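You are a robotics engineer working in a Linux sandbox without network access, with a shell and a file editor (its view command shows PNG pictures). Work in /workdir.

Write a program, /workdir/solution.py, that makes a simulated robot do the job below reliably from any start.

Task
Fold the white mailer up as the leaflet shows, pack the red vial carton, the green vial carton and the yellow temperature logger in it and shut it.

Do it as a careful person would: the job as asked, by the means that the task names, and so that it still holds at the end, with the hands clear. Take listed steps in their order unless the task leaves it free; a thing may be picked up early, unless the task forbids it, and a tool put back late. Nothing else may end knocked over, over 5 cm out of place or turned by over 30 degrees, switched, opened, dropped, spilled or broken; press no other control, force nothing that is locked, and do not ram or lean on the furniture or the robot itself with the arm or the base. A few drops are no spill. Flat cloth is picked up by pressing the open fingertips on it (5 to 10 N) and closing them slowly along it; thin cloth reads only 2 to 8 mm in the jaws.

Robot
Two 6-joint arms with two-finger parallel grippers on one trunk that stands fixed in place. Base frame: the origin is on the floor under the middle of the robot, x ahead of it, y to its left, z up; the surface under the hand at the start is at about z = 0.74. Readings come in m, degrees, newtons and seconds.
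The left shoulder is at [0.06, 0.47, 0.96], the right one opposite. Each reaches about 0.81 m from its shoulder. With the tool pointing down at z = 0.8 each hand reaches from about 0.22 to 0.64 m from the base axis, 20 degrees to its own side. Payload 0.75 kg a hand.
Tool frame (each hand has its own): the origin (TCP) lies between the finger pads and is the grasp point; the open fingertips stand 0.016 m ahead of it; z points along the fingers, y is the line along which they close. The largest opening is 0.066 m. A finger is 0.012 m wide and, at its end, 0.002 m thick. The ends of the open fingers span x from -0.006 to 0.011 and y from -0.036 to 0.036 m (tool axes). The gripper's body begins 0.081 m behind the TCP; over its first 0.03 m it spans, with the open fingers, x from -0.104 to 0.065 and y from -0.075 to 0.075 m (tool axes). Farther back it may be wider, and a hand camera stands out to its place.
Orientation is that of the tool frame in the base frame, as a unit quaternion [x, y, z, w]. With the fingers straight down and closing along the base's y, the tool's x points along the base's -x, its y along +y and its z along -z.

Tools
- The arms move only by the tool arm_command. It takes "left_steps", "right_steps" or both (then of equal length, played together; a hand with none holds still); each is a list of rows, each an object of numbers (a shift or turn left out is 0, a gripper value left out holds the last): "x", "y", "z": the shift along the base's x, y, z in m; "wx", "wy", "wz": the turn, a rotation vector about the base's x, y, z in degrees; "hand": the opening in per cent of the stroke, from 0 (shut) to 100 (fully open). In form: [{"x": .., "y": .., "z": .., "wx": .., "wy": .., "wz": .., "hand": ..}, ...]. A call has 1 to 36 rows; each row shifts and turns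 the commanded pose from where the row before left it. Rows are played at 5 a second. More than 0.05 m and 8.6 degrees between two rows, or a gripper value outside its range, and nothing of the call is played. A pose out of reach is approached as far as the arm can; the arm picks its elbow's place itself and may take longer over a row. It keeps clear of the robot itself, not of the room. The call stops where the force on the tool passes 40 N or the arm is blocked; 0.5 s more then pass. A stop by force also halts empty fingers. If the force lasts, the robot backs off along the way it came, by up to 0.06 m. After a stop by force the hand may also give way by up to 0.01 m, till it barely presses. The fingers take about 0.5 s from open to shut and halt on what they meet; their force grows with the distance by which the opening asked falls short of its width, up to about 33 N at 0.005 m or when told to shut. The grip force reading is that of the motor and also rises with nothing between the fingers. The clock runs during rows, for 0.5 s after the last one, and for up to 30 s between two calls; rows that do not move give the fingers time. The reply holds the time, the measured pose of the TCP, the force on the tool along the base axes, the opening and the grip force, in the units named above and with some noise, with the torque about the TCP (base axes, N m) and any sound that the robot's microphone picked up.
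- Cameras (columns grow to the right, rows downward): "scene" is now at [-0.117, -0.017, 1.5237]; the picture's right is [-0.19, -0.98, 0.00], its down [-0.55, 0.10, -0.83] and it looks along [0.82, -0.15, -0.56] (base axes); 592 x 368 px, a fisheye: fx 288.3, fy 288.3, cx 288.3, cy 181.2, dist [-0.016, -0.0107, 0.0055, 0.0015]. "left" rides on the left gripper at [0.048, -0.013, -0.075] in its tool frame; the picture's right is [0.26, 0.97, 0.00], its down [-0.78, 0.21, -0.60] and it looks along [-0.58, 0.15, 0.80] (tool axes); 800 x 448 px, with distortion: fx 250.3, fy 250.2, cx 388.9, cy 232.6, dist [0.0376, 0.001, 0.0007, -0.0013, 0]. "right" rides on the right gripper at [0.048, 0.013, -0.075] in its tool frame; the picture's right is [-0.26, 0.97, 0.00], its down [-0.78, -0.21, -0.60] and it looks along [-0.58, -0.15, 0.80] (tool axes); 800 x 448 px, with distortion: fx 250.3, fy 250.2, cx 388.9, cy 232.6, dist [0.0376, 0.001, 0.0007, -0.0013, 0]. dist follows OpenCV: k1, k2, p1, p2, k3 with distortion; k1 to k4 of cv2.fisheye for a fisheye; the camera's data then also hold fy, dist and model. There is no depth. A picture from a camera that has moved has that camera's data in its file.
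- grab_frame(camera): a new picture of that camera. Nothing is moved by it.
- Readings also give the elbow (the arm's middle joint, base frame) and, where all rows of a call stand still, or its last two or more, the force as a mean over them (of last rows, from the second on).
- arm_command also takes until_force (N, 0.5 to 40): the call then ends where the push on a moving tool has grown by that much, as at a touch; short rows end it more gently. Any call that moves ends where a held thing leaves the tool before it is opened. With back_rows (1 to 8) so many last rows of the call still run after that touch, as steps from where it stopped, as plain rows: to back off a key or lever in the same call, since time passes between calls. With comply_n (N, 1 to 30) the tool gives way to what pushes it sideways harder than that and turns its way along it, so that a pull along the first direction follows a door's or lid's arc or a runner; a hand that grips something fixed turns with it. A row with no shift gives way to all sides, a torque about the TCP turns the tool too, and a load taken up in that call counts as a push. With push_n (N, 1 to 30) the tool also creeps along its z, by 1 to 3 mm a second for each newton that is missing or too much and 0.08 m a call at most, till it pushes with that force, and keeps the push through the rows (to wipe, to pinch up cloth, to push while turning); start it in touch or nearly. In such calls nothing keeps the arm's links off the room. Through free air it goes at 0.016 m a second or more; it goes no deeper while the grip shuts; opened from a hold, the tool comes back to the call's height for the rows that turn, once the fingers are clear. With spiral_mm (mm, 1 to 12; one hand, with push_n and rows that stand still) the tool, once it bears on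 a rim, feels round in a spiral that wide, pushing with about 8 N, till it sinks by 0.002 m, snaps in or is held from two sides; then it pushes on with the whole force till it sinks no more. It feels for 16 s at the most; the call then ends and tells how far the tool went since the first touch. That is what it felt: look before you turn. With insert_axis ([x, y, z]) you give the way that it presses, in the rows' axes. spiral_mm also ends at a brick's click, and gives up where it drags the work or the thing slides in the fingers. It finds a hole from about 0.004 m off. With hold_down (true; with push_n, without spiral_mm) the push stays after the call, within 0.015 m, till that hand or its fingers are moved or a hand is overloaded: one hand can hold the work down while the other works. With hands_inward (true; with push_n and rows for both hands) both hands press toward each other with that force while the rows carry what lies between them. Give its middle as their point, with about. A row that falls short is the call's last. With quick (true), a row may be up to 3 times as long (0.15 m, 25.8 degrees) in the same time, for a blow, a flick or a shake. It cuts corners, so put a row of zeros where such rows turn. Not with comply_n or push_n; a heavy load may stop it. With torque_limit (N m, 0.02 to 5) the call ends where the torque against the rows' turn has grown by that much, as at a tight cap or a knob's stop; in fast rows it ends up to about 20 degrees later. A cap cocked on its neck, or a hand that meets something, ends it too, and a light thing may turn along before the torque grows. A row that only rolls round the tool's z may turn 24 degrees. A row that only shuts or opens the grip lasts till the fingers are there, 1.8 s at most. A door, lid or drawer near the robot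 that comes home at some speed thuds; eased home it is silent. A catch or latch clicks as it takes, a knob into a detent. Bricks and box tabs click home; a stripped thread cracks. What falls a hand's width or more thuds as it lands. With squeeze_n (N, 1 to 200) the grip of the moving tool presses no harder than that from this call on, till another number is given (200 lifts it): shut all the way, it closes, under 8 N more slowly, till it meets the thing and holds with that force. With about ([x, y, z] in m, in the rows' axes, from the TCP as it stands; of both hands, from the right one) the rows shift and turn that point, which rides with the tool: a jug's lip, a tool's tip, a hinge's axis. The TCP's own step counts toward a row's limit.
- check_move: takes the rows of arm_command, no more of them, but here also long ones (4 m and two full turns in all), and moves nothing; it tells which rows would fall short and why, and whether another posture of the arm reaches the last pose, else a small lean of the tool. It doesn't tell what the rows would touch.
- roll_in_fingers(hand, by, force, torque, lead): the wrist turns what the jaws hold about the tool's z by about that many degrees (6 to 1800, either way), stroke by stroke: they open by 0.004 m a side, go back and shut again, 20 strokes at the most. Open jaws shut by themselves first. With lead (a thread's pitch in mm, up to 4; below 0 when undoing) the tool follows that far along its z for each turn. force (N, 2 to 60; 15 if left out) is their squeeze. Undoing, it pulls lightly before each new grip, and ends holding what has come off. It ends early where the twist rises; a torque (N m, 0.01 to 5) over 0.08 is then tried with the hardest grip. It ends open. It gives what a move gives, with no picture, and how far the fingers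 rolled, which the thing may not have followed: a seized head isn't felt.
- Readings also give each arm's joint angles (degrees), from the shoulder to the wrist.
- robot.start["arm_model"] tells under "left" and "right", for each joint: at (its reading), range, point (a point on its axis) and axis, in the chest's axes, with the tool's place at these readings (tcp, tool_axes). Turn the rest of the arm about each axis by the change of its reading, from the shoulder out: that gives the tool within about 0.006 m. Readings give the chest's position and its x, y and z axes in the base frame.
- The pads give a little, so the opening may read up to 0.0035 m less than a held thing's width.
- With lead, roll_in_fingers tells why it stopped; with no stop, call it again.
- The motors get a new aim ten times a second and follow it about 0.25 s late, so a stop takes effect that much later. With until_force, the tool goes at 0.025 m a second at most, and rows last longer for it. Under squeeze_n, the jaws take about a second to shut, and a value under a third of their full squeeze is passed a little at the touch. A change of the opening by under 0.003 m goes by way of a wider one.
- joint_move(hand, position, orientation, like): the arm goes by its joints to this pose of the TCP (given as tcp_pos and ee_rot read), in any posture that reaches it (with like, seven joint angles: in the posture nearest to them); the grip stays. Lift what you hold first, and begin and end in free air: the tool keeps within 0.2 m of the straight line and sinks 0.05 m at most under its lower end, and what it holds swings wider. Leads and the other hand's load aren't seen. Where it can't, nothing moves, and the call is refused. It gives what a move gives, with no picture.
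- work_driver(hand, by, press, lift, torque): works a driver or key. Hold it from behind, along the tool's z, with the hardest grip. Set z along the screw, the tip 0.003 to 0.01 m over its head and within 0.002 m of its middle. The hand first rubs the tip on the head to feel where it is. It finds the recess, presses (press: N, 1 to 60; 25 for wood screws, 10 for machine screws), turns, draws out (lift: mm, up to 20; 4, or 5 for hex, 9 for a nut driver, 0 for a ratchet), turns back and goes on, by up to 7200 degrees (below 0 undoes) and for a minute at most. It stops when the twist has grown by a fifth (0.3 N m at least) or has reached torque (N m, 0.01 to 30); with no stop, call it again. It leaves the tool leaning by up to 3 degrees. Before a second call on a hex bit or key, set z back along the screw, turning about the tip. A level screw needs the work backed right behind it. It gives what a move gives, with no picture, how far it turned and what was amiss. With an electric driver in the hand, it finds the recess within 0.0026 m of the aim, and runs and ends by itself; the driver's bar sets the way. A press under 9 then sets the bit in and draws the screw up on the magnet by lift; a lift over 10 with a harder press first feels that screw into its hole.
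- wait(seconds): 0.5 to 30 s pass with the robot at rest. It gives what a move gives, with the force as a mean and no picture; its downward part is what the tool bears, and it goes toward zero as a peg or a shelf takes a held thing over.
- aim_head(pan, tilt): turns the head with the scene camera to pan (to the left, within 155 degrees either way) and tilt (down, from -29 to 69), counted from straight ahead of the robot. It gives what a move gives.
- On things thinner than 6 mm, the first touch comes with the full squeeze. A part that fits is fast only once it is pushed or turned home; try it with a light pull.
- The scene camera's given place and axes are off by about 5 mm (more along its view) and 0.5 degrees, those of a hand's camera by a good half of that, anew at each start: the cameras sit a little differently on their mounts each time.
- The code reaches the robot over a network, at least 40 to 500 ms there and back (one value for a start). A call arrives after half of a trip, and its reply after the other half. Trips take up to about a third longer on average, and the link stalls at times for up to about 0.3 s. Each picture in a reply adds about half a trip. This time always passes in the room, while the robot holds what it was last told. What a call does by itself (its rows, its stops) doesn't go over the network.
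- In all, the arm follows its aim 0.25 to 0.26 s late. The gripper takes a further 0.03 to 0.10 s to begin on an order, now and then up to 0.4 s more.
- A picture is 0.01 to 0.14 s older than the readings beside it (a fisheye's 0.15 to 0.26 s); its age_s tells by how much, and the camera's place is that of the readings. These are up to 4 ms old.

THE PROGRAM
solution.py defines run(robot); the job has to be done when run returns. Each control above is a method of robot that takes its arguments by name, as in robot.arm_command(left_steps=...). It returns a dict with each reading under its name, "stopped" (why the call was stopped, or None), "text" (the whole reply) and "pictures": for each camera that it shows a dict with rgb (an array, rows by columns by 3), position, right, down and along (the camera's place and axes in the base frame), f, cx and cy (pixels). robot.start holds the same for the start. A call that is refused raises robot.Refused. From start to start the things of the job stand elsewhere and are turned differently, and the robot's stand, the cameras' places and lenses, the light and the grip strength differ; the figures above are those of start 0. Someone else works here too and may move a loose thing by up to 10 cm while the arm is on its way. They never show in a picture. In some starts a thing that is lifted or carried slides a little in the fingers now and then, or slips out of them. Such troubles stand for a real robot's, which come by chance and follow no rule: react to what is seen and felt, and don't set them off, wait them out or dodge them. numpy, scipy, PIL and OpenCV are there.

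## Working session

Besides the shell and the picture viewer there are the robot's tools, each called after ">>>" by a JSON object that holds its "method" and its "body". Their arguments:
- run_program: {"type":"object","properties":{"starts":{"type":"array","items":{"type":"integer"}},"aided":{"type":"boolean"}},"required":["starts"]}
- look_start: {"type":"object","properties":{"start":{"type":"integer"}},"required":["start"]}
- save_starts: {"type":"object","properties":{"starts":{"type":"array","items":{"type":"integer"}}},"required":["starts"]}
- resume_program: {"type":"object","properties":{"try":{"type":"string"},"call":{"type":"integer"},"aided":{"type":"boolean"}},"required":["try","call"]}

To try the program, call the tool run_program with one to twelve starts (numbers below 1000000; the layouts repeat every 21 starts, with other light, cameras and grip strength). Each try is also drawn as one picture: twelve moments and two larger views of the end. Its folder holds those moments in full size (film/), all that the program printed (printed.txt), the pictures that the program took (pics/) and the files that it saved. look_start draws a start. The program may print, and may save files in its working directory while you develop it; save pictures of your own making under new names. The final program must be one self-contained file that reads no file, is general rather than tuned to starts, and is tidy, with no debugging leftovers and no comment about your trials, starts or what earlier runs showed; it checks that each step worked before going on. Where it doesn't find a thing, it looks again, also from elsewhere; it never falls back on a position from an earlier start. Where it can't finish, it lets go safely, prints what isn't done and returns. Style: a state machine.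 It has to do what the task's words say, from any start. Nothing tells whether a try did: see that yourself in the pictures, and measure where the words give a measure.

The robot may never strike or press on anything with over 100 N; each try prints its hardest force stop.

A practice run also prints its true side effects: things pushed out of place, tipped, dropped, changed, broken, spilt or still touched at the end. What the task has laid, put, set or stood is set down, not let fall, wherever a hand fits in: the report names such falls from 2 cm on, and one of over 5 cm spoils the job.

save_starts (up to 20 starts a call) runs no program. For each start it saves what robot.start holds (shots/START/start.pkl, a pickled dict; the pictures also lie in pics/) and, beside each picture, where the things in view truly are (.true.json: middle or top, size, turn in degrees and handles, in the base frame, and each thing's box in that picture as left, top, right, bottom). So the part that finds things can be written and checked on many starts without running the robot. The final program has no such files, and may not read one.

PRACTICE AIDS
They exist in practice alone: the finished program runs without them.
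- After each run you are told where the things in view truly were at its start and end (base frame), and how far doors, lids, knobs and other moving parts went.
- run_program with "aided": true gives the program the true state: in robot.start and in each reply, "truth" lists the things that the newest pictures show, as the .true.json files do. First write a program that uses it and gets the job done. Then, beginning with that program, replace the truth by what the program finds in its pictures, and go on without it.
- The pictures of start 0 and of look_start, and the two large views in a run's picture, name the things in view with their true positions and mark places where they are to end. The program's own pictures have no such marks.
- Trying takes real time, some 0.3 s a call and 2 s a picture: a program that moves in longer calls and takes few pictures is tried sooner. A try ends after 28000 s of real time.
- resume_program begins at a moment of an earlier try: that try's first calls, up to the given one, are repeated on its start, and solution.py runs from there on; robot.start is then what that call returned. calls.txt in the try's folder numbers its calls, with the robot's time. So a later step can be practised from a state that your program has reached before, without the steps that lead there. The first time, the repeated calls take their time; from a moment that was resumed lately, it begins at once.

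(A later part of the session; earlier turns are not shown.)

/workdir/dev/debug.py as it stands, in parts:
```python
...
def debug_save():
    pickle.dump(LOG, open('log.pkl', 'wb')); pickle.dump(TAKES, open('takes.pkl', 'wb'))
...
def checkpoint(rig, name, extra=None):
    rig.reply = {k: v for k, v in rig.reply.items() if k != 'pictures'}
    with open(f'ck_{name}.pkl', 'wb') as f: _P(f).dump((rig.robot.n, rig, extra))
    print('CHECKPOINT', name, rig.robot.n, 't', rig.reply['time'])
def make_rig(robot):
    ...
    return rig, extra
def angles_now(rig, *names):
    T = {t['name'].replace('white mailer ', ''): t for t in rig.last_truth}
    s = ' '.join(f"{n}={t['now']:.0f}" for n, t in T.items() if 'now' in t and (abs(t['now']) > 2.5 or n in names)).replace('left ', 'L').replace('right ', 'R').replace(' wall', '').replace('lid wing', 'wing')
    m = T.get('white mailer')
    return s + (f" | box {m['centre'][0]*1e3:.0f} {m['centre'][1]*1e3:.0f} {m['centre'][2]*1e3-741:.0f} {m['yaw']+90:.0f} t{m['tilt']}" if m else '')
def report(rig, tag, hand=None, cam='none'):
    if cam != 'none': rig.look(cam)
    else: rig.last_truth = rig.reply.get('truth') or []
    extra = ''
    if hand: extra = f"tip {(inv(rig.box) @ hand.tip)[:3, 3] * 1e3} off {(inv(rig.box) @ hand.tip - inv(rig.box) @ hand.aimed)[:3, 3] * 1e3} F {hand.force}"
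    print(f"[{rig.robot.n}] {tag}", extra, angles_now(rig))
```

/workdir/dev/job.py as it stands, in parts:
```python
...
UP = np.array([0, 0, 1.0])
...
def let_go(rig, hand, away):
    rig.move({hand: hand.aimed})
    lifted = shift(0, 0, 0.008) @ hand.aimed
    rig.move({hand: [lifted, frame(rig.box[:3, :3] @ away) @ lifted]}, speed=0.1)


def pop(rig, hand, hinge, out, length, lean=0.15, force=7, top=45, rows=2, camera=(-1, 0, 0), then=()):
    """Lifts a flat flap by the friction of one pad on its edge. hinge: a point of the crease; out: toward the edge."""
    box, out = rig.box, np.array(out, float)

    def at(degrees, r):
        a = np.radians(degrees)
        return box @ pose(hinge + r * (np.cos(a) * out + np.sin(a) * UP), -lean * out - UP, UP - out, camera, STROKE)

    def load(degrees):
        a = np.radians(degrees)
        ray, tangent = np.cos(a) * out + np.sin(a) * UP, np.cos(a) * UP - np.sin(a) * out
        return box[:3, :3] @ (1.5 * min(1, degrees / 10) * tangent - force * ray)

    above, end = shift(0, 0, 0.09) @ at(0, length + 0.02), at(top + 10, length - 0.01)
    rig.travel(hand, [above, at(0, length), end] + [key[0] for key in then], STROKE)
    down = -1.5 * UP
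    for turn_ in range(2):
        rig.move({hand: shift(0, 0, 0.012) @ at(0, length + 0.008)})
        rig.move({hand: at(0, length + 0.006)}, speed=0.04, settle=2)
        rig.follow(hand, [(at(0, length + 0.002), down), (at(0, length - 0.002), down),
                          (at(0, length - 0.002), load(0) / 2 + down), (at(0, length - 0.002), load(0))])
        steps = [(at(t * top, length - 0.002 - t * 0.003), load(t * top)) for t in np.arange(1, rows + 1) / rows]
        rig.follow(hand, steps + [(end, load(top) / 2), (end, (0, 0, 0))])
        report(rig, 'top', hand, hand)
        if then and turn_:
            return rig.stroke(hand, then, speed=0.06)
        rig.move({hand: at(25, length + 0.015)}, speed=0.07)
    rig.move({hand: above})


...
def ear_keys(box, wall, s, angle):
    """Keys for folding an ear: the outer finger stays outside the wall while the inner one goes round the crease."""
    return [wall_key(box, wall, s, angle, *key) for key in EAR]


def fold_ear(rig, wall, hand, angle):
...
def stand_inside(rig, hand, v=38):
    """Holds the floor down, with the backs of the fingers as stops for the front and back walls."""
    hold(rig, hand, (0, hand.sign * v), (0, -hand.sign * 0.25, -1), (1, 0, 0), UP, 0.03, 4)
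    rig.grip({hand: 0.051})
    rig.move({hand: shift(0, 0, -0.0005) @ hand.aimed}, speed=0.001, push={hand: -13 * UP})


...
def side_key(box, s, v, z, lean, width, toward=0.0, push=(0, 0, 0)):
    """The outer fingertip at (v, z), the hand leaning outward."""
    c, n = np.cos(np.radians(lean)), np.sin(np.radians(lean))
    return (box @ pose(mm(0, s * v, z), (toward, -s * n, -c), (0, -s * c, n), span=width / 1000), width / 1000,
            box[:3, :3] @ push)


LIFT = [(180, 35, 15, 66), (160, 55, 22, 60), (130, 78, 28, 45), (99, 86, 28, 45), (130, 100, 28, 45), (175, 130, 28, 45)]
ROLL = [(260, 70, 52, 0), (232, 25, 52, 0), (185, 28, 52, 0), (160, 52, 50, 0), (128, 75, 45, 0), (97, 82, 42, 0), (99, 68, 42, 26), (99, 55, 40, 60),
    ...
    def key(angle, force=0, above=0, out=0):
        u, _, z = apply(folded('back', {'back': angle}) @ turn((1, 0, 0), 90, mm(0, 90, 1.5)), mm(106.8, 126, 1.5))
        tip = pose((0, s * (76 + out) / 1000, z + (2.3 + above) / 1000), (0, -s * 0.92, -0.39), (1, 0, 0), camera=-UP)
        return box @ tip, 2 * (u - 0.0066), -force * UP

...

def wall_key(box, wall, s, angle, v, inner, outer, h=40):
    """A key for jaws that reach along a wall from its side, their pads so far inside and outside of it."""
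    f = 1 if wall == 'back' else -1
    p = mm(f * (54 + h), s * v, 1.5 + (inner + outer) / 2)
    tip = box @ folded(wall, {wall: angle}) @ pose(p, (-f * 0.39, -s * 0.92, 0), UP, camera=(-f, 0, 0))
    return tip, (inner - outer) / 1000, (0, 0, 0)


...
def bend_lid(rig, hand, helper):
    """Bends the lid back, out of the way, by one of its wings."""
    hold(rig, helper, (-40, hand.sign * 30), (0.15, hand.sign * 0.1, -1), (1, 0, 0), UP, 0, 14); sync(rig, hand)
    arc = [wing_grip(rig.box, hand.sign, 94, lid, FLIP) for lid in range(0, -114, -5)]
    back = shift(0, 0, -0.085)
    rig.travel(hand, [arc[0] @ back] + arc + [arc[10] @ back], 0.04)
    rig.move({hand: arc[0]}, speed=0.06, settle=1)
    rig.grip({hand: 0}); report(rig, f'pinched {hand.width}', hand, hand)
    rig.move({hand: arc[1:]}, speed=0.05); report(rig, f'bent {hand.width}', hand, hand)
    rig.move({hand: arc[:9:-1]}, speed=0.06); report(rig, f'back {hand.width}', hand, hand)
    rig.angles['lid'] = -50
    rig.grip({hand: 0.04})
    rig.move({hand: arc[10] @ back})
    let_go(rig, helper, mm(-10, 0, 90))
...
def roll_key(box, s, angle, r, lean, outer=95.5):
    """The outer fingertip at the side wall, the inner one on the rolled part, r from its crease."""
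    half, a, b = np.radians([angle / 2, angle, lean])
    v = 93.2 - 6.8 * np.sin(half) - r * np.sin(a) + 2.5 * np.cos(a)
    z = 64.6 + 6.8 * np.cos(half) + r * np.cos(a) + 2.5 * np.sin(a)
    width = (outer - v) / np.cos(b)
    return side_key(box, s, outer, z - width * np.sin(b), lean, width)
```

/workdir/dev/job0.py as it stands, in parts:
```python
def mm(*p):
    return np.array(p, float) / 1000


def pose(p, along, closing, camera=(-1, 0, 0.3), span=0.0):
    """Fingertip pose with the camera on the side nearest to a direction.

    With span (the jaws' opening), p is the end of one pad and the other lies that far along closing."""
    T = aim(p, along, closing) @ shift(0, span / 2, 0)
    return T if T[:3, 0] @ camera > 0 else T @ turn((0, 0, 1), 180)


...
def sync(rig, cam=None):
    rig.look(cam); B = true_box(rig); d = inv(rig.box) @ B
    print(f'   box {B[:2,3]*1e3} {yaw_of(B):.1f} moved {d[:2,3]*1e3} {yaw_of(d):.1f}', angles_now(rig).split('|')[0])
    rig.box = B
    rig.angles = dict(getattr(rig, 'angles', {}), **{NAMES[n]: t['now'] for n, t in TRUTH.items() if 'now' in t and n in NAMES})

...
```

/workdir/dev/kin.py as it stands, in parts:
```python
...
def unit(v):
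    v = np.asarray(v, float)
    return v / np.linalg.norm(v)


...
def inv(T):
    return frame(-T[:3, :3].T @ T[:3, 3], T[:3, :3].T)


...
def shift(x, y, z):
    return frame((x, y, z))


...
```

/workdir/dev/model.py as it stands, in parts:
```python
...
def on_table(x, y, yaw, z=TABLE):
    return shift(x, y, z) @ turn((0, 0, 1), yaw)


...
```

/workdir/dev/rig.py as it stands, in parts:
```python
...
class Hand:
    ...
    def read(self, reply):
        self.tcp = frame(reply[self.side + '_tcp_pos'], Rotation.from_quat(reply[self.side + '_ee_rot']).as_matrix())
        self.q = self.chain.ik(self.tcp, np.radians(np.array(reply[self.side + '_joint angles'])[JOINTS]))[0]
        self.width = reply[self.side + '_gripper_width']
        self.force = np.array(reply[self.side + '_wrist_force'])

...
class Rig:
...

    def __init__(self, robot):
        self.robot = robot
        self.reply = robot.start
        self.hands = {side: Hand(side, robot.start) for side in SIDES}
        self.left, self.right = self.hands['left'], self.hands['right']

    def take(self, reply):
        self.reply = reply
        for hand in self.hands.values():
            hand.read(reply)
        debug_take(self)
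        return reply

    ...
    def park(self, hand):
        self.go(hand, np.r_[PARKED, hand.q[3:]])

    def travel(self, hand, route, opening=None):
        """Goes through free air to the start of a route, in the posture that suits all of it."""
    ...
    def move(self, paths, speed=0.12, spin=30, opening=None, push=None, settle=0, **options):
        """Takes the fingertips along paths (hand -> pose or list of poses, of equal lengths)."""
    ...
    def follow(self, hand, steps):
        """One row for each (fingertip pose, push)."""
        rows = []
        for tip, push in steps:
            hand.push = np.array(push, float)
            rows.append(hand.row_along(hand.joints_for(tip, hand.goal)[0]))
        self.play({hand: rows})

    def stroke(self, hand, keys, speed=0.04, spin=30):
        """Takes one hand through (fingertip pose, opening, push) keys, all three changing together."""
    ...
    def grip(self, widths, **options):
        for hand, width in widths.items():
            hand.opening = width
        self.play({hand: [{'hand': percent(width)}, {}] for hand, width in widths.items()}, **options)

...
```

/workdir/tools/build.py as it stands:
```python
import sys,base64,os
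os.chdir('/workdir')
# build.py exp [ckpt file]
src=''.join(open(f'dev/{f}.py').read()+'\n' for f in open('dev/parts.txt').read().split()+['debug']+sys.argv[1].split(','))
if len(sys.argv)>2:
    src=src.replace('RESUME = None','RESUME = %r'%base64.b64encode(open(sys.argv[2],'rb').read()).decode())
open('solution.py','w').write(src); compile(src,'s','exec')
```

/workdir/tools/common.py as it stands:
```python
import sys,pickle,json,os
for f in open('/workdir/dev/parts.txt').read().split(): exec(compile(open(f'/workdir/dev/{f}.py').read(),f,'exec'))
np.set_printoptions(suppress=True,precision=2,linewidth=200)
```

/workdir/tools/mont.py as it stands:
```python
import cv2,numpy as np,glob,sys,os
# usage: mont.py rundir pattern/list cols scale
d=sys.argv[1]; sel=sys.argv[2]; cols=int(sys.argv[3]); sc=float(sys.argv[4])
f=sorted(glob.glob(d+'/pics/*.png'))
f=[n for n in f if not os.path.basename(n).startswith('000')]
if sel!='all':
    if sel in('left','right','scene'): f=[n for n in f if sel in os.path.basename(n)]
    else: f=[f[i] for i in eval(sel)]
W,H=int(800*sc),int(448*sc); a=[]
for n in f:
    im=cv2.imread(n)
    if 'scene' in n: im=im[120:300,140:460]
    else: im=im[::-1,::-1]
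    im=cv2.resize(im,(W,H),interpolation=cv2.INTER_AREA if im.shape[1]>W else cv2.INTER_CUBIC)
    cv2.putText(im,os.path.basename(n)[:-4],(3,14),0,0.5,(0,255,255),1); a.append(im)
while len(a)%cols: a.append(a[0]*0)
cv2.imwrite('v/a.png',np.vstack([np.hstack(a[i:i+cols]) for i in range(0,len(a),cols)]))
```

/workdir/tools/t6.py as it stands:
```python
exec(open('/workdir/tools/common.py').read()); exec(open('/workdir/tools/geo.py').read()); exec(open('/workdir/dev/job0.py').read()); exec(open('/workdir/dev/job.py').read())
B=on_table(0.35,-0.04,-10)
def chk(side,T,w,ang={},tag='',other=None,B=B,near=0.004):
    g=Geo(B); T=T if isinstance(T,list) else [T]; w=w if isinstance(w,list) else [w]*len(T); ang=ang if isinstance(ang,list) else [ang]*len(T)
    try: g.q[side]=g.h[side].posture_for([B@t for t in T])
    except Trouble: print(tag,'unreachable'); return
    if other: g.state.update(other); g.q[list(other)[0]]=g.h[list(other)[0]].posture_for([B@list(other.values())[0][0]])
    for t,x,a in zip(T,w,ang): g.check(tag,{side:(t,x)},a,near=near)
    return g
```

```bash
cd /workdir
python3 - <<'EOF'
s=open('/workdir/dev/job.py').read()
a=s.index('LIFT = ['); b=s.index('def wall_key')
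new='''SWEEP = [(262, 70, 48, 0), (236, 22, 48, 0), (185, 28, 50, 0), (160, 52, 50, 0), (128, 75, 45, 0), (97, 82, 42, 0)]
ROLL = [(30, 12, 42), (60, 17, 42), (90, 23, 38), (120, 32, 27), (145, 40, 14)]
SHUT = [(98, 26, -4, 32), (98, 17, -4, 24), (97.5, 18, -4, 12), (92, 18, -4, 0)]


def roll_side(rig, hand):
    s = hand.sign
    pop(rig, hand, mm(0, s * 163.1, 0.6), (0, s, 0), 0.061, force=8, top=60, rows=3)
    sync(rig, hand)
    sweep, shut = ([side_key(rig.box, s, *key) for key in keys] for keys in (SWEEP, SHUT))
    roll = [roll_key(rig.box, s, *key) for key in ROLL]
    rig.travel(hand, [key[0] for key in sweep + roll + shut], 0)
    rig.stroke(hand, sweep[1:], speed=0.06); report(rig, 'up', hand, hand)
    for _ in range(3):
        rig.stroke(hand, roll + shut)
        rig.grip({hand: 0}); report(rig, f'shut {hand.width}', hand, hand)
        rig.heard = ''
        rig.grip({hand: 0}, squeeze_n=12)
        for z, force in ((15, 5), (13, 8), (12, 10)):
            rig.follow(hand, [(side_key(rig.box, s, 92, z, -4, 0)[0], -force * UP)] * 2)
            if 'click' in rig.heard:
                break
        rig.move({hand: shift(0, 0, 0.004) @ hand.tip})
        report(rig, f'slid {hand.width}', hand, hand)
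        rig.grip({hand: 0.024}, squeeze_n=200)
        if 'click' in rig.heard:
            break
        roll = roll[2:]
        rig.stroke(hand, shut[:1] + roll[::-1], speed=0.06)
    rig.move({hand: side_key(rig.box, s, 102, 100, 0, 24)[0]})


def press_ridge(rig, hand):
    at = lambda z: rig.box @ pose(mm(0, hand.sign * 90, z), (0, -hand.sign * 0.15, -1), (1, 0, 0), UP)
    rig.travel(hand, [at(100), at(65)], 0.03)
    rig.move({hand: at(69)}, speed=0.06, settle=1)
    rig.move({hand: at(66)}, speed=0.005, push={hand: -18 * UP}); report(rig, 'ridge', hand, hand)
    rig.move({hand: hand.aimed})
    rig.move({hand: at(100)})


'''
s=s[:a]+new+s[b:]
s=s.replace("v, inner, outer, h=40):","v, inner, outer, h=32):").replace("(-f * 0.39, -s * 0.92, 0), UP, camera","(-f * 0.44, -s * 0.9, 0), UP, camera")
s=s.replace("range(0, -114, -5)","range(0, -104, -5)")
s=s.replace("""        if then and turn_:
            return rig.stroke(hand, then, speed=0.06)
""","").replace(", then=()):","):").replace(" + [key[0] for key in then]","")
open('/workdir/dev/job.py','w').write(s)
s=open('/workdir/dev/rig.py').read()
s=s.replace("""        self.reply = reply
        for hand""","""        self.reply = reply
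        self.heard += ''.join(re.findall(r'heard: (.*)', reply['text']))
        for hand""").replace("""    def __init__(self, robot):
        self.robot = robot""","""    heard = ''

    def __init__(self, robot):
        self.robot = robot""")
open('/workdir/dev/rig.py','w').write(s)
EOF
cat > tools/t7.py <<'EOF'
exec(open('/workdir/tools/t6.py').read())
B=on_table(0.39,-0.04,-2)
I=np.eye(4)
for lid in (-45,-50):
  E={'back':88,'front':92,'lid':lid,'left front ear':90}
  K=ear_keys(I,'back',1,90)
  K=[K[i] for i in (1,2,5,6,7,9,11,14)]
  chk('left',[k[0] for k in K],[k[1] for k in K],[dict(E,**{f'left back ear':a}) for a in (-38,-38,60,90,122,172,125,90)],'',B=B,near=0.008)
EOF
python3 tools/t7.py
```

```text
 L q[ 20  50  86 -97 -59  50]
 L q[ 25  55  80 -94 -56  52] bodyz 18
 L q[ 29  48  97 -85 -54  40] bodyz 18 [left back ear:f-0 -9]
 L q[ 31  49  94 -83 -52  41] bodyz 18 [back:f+0 7] [left back ear:f-0 -10] [left wing:f+2 3]
 L q[ 33  50  91 -84 -51  44] bodyz 18 [back:f+1 5] [left back ear:f-0 -16] [left wing:f+3 -8]
 L q[ 32  51  89 -85 -51  46] bodyz 18 [back:f-0 -20] [left back ear:f-0 -21] [left wing:f+2 -8]
 L q[ 33  50  92 -83 -51  43] bodyz 18 [back:f+0 -19] [left back ear:f-0 -17] [left wing:f+2 -7]
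 L q[ 23  37 105 -92 -57  44]
 L q[ 20  50  86 -97 -59  50]
 L q[ 25  55  80 -94 -56  52] bodyz 18
 L q[ 29  48  97 -85 -54  40] bodyz 18 [left back ear:f-0 -9]
 L q[ 31  49  94 -83 -52  41] bodyz 18 [back:f+0 7] [left back ear:f-0 -10] [left wing:f+2 2]
 L q[ 33  50  91 -84 -51  44] bodyz 18 [back:f+1 5] [left back ear:f-0 -16] [left wing:f+3 -10]
 L q[ 32  51  89 -85 -51  46] bodyz 18 [back:f-0 -20] [left back ear:f-0 -21] [left wing:f+2 -7]
 L q[ 33  50  92 -83 -51  43] bodyz 18 [back:f+0 -19] [left back ear:f-0 -17] [left wing:f+2 -7]
 L q[ 23  37 105 -92 -57  44]
```

```bash
cd /workdir && sed -i 's/v, inner, outer, h=32):/v, inner, outer, h=28):/' dev/job.py && cat >> dev/job.py <<'EOF'


def leave_inside(rig, hand, goal=None):
    """Ends the hold on the floor, after sliding the mailer to a goal if there is one."""
    if goal is not None:
        there = goal @ inv(rig.box) @ hand.aimed
        rig.move({hand: hand.aimed}, push={hand: -7 * UP})
        rig.move({hand: there}, speed=0.04, push={hand: 2.5 * unit((there - hand.aimed)[:3, 3] + 1e-6) - 7 * UP})
        rig.box = goal
    rig.move({hand: hand.aimed})
    rig.grip({hand: 0.03})
    let_go(rig, hand, mm(0, hand.sign * 25, 110))
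EOF
cat > dev/e4.py <<'EOF'
def run(robot):
  try:
    rig,_=make_rig(robot); L,R=rig.left,rig.right
    stand_inside(rig,R,25); sync(rig)
    fold_ear(rig,'front',L,91); sync(rig,L)
    fold_ear(rig,'back',L,90); sync(rig,L)
    leave_inside(rig,R); rig.park(R)
    stand_inside(rig,L); sync(rig)
    fold_ear(rig,'front',R,91); sync(rig,R)
    fold_ear(rig,'back',R,90); sync(rig,R)
    checkpoint(rig,'ears')
    roll_side(rig,R); sync(rig,R)
    press_ridge(rig,R); sync(rig,R)
    rig.park(R)
    checkpoint(rig,'right')
    leave_inside(rig,L,on_table(0.39,-0.12,-3)); sync(rig); rig.park(L)
    stand_inside(rig,R); sync(rig)
    checkpoint(rig,'swapped')
    roll_side(rig,L); sync(rig,L)
    press_ridge(rig,L); sync(rig,L)
    rig.park(L); leave_inside(rig,R); rig.park(R); sync(rig)
    checkpoint(rig,'tray')
  finally: debug_save()
EOF
python3 - <<'EOF'
s=open('/workdir/dev/debug.py').read()
s=s.replace("""'now']:.0f}" for n, t in T.items() if 'now' in t and (abs(t['now']) > 2.5 or n in names))""","""'now']:.0f}" for n, t in T.items() if 'now' in t and changed(n, t['now']))""")
s=s.replace("def angles_now(","""SHOWN = {}
def changed(n, a):
    if abs(SHOWN.get(n, 0) - a) < 1.5: return False
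    SHOWN[n] = a; return True
def angles_now(""")
s=s.replace("""tip {(inv(rig.box) @ hand.tip)[:3, 3] * 1e3} off {(inv(rig.box) @ hand.tip - inv(rig.box) @ hand.aimed)[:3, 3] * 1e3} F {hand.force}\"""","""off {I((inv(rig.box) @ hand.tip - inv(rig.box) @ hand.aimed)[:3, 3] * 1e3)} F {I(hand.force)}\"""")
s=s.replace("def report(","I = lambda v: ','.join(f'{x:.0f}' for x in v)\ndef report(")
open('/workdir/dev/debug.py','w').write(s)
EOF
python3 tools/build.py job0,job,e4 runs/053_start0/ck_slid.pkl
```

```text
(no output)
```

>>> {"method": "resume_program", "body": {"try": "053_start0", "call": 205, "aided": true}}

```text
start 0: the program crashed; ended at 438 s after 135 calls; force stops 0; side effects: mailer is still touched; picture: runs/063_start0/film.png
truly, at the start (base frame, m): white mailer middle [0.323, -0.028, 0.741], turned -106.0 degrees; red vial carton middle [0.319, 0.277, 0.756], turned -115.0 degrees; white mailer inside top [0.327, -0.029, 0.743], turned -106.0 degrees; green vial carton middle [0.436, 0.258, 0.756], turned -93.0 degrees; yellow temperature logger middle [0.35, -0.436, 0.749], turned -130.0 degrees; white mailer left wall top middle [0.367, 0.126, 0.741], turned to 0.0 degrees (shut 90.0, open 0.0); white mailer left outer wall middle [0.358, 0.092, 0.741], turned to -0.0 degrees (shut 90.0, open 0.0); white mailer left front ear middle [0.274, 0.105, 0.741], turned to -0.0 degrees (shut 90.0, open 0.0); white mailer left inner wall middle [0.377, 0.159, 0.741], turned to 0.0 degrees (shut 90.0, open 0.0); white mailer right back ear middle [0.372, -0.16, 0.741], turned to 0.0 degrees (shut 90.0, open 0.0); white mailer right outer wall middle [0.288, -0.148, 0.741], turned to -0.0 degrees (shut 90.0, open 0.0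); white mailer right wall top middle [0.278, -0.181, 0.741], turned to 0.0 degrees (shut 90.0, open 0.0); white mailer left back ear middle [0.435, 0.058, 0.741], turned to 0.0 degrees (shut 90.0, open 0.0); white mailer right inner wall middle [0.269, -0.214, 0.741], turned to 0.0 degrees (shut 90.0, open 0.0); white mailer back wall middle [0.405, -0.051, 0.741], turned to -0.0 degrees (shut 90.0, open 0.0); white mailer front wall middle [0.241, -0.004, 0.741], turned to 0.0 degrees (shut 90.0, open 0.0)
truly, at the end (base frame, m): white mailer middle [0.393, -0.035, 0.741], turned -90.0 degrees; red vial carton middle [0.319, 0.277, 0.756], turned -115.0 degrees; white mailer inside top [0.397, -0.035, 0.743], turned -90.0 degrees; green vial carton middle [0.436, 0.258, 0.756], turned -93.0 degrees; yellow temperature logger middle [0.35, -0.436, 0.749], turned -130.0 degrees; white mailer left front ear middle [0.364, 0.055, 0.771], turned to 90.2 degrees (shut 90.0, open 0.0); white mailer left back ear middle [0.429, 0.069, 0.773], turned to 55.3 degrees (shut 90.0, open 0.0); white mailer front wall middle [0.34, -0.035, 0.773], turned to 91.3 degrees (shut 90.0, open 0.0); white mailer back wall middle [0.449, -0.035, 0.773], turned to 86.6 degrees (shut 90.0, open 0.0); white mailer left outer wall middle [0.393, 0.09, 0.742], turned to 0.7 degrees (shut 90.0, open 0.0); white mailer left wall top middle [0.393, 0.125, 0.742], turned to -0.0 degrees (shut 90.0, open 0.0); white mailer lid middle [0.49, -0.035, 0.839], turned to -45.6 degrees (shut 90.0, open 0.0); white mailer left lid wing middle [0.489, 0.07, 0.841], turned to 8.1 degrees (shut 90.0, open 0.0); white mailer right back ear middle [0.425, -0.125, 0.773], turned to 90.3 degrees (shut 90.0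, open 0.0); white mailer right front ear middle [0.363, -0.126, 0.771], turned to 87.9 degrees (shut 90.0, open 0.0); white mailer left inner wall middle [0.393, 0.159, 0.743], turned to -0.2 degrees (shut 90.0, open 0.0)
truly, parts that move: white mailer left wall top turns from 90 (shut) to 0 (open) degrees: 0 at the start, 0 to 0.6 on the way, -0 at the end; white mailer left outer wall turns from 90 (shut) to 0 (open) degrees: -0 at the start, -0 to 0.8 on the way, 0.7 at the end; white mailer left front ear turns from 90 (shut) to 0 (open) degrees: -0 at the start, -38 to 172 on the way, 90.2 at the end; white mailer left inner wall turns from 90 (shut) to 0 (open) degrees: 0 at the start, -0.2 to 0 on the way, -0.2 at the end; white mailer right back ear turns from 90 (shut) to 0 (open) degrees: 0 at the start, -38.2 to 172 on the way, 90.3 at the end; white mailer right outer wall turns from 90 (shut) to 0 (open) degrees: -0 at the start, -0 to 41.6 on the way, 8.1 at the end; white mailer right wall top turns from 90 (shut) to 0 (open) degrees: 0 at the start, 0 to 13.8 on the way, 3.6 at the end; white mailer left back ear turns from 90 (shut) to 0 (open) degrees: 0 at the start, -37.8 to 91.4 on the way, 55.3 at the end
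ff 0,-1,-2 F -6,-5,6 Rfront ear=71 front=90 | box 387 -42 0 -2 t0
[255] flat off 3,-0,-2 F 8,4,-6 Rfront ear=172 | box 389 -41 0 -1 t0
[257] off off 1,0,-0 F 8,4,-8 Rfront ear=90 | box 389 -41 0 -1 t0
   box [388.8 -41.3] -1.4 moved [1.6 0.6] 1.0  
[263] half off 3,-2,-4 F 9,0,-8 Rback ear=69 | box 389 -41 0 -1 t0
[265] flat off -0,-5,-6 F -12,-8,6 Rback ear=172 Rwing=4 | box 390 -41 0 -1 t0
[267] off off -0,1,-3 F 8,3,-7 Rwing=1 Rback ear=91 | box 388 -41 0 -2 t0
   box [387.8 -41.2] -2.0 moved [-0.9  0.1] -0.6  
CHECKPOINT ears 268 t 352.9
[278] top off -2,-1,-3 F -8,-7,3 Rinner=47 Rwall top=14 Router=6 | box 389 -36 0 -2 t0
[286] top off -2,-1,-3 F -9,-9,1 Rinner=41 Rwall top=11 Router=12 | box 389 -36 0 -2 t0
   box [389.1 -36.2] -2.1 moved [1.2 5. ] -0.2 Rinner=21 Rwall top=2 Router=0 
[293] up off 0,-2,-2 F -8,-6,4 Rinner=88 Rwall top=12 back=87 Router=42 | box 397 -26 0 1 t0
[296] shut 0.0022 off -1,1,-4 F 8,13,-1 Rfront ear=87 Rinner=152 Router=14 | box 396 -30 0 1 t0
[302] slid 0.0024 off -0,-0,-4 F 9,9,0 Router=12 Rwall top=10 front=92 | box 396 -31 0 1 t0
[307] shut 0.0021 off 0,-1,-5 F 9,10,-0 Rfront ear=88 Router=8 Rinner=90 Rwall top=4 | box 394 -34 0 0 t0
[313] slid 0.0027 off -0,-1,-3 F -1,-1,-1 Rfront ear=86 | box 394 -34 0 0 t0
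[318] shut 0.0024 off -1,-1,-7 F 8,10,-3 Rfront ear=88 | box 394 -34 1 0 t0
[324] slid 0.0028 off -1,-2,-4 F 1,1,-2 Rfront ear=86 | box 393 -35 0 0 t0
   box [393.  -34.9] 0.0 moved [3.8 1.5] 2.1  
[335] ridge off -5,-6,-12 F 6,5,25 Rfront ear=84 | box 393 -35 0 0 t0
   box [393.1 -35. ] 0.0 moved [ 0.  -0.1] 0.0 Rfront ear=88 
CHECKPOINT right 339 t 436.8
Traceback (most recent call last):
  File "solution.py", line 1259, in run
    leave_inside(rig,L,on_table(0.39,-0.12,-3)); sync(rig); rig.park(L)
    ~~~~~~~~~~~~^^^^^^^^^^^^^^^^^^^^^^^^^^^^^^^
  File "solution.py", line 1238, in leave_inside
    rig.move({hand: there}, speed=0.04, push={hand: 2.5 * unit((there - hand.aimed)[:3, 3] + 1e-6) - 7 * UP})
    ~~~~~~~~^^^^^^^^^^^^^^^^^^^^^^^^^^^^^^^^^^^^^^^^^^^^^^^^^^^^^^^^^^^^^^^^^^^^^^^^^^^^^^^^^^^^^^^^^^^^^^^^^
  File "solution.py", line 668, in move
    raise Trouble(f'the {hand.side} hand cannot reach {np.round(path[i + 1][:3, 3], 3)}')
<run_path>.Trouble: the left hand cannot reach [ 0.4 -0.1  0.7]
```

```bash
cd /workdir && head -16 runs/063_start0/printed.txt; python3 tools/mont.py runs/063_start0 "[5,6,7,19,20,21,22]" 3 0.6
```

```text
   box [387.3 -40.1] -2.5 moved [-1.9 -0.1] -0.5 front=91 back=84 Lfront ear=-38 Rfront ear=-38 Rback ear=-38 Lback ear=-38 Lwing=8 
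[218] half off -1,0,-3 F -6,5,6 Lfront ear=51 lid=-45 | box 388 -42 0 -3 t0
[220] flat off 4,1,-3 F 10,-6,-5 Lfront ear=172 front=88 | box 389 -43 0 -3 t0
[222] off off -1,0,-3 F 7,-4,-8 Lfront ear=91 | box 388 -43 0 -3 t0
   box [388.4 -42.6] -2.7 moved [ 1.2 -2.5] -0.2  
[228] half off -1,2,-8 F 10,-4,-8 Lback ear=60 back=89 | box 388 -43 0 -3 t0
[230] flat off 9,12,-5 F -7,15,9 Lback ear=91 back=84 | box 390 -45 0 -4 t0
[232] off off -1,1,-6 F 9,-5,-8 back=89 Lback ear=56 | box 387 -43 0 -2 t0
   box [386.7 -43.1] -1.6 moved [-1.7 -0.6] 1.1  
   box [387.1 -41.8] -2.3 moved [0.4 1.3] -0.7 lid=-47 
[253] half off 0,-1,-2 F -6,-5,6 Rfront ear=71 front=90 | box 387 -42 0 -2 t0
[255] flat off 3,-0,-2 F 8,4,-6 Rfront ear=172 | box 389 -41 0 -1 t0
[257] off off 1,0,-0 F 8,4,-8 Rfront ear=90 | box 389 -41 0 -1 t0
   box [388.8 -41.3] -1.4 moved [1.6 0.6] 1.0  
[263] half off 3,-2,-4 F 9,0,-8 Rback ear=69 | box 389 -41 0 -1 t0
[265] flat off -0,-5,-6 F -12,-8,6 Rback ear=172 Rwing=4 | box 390 -41 0 -1 t0
```

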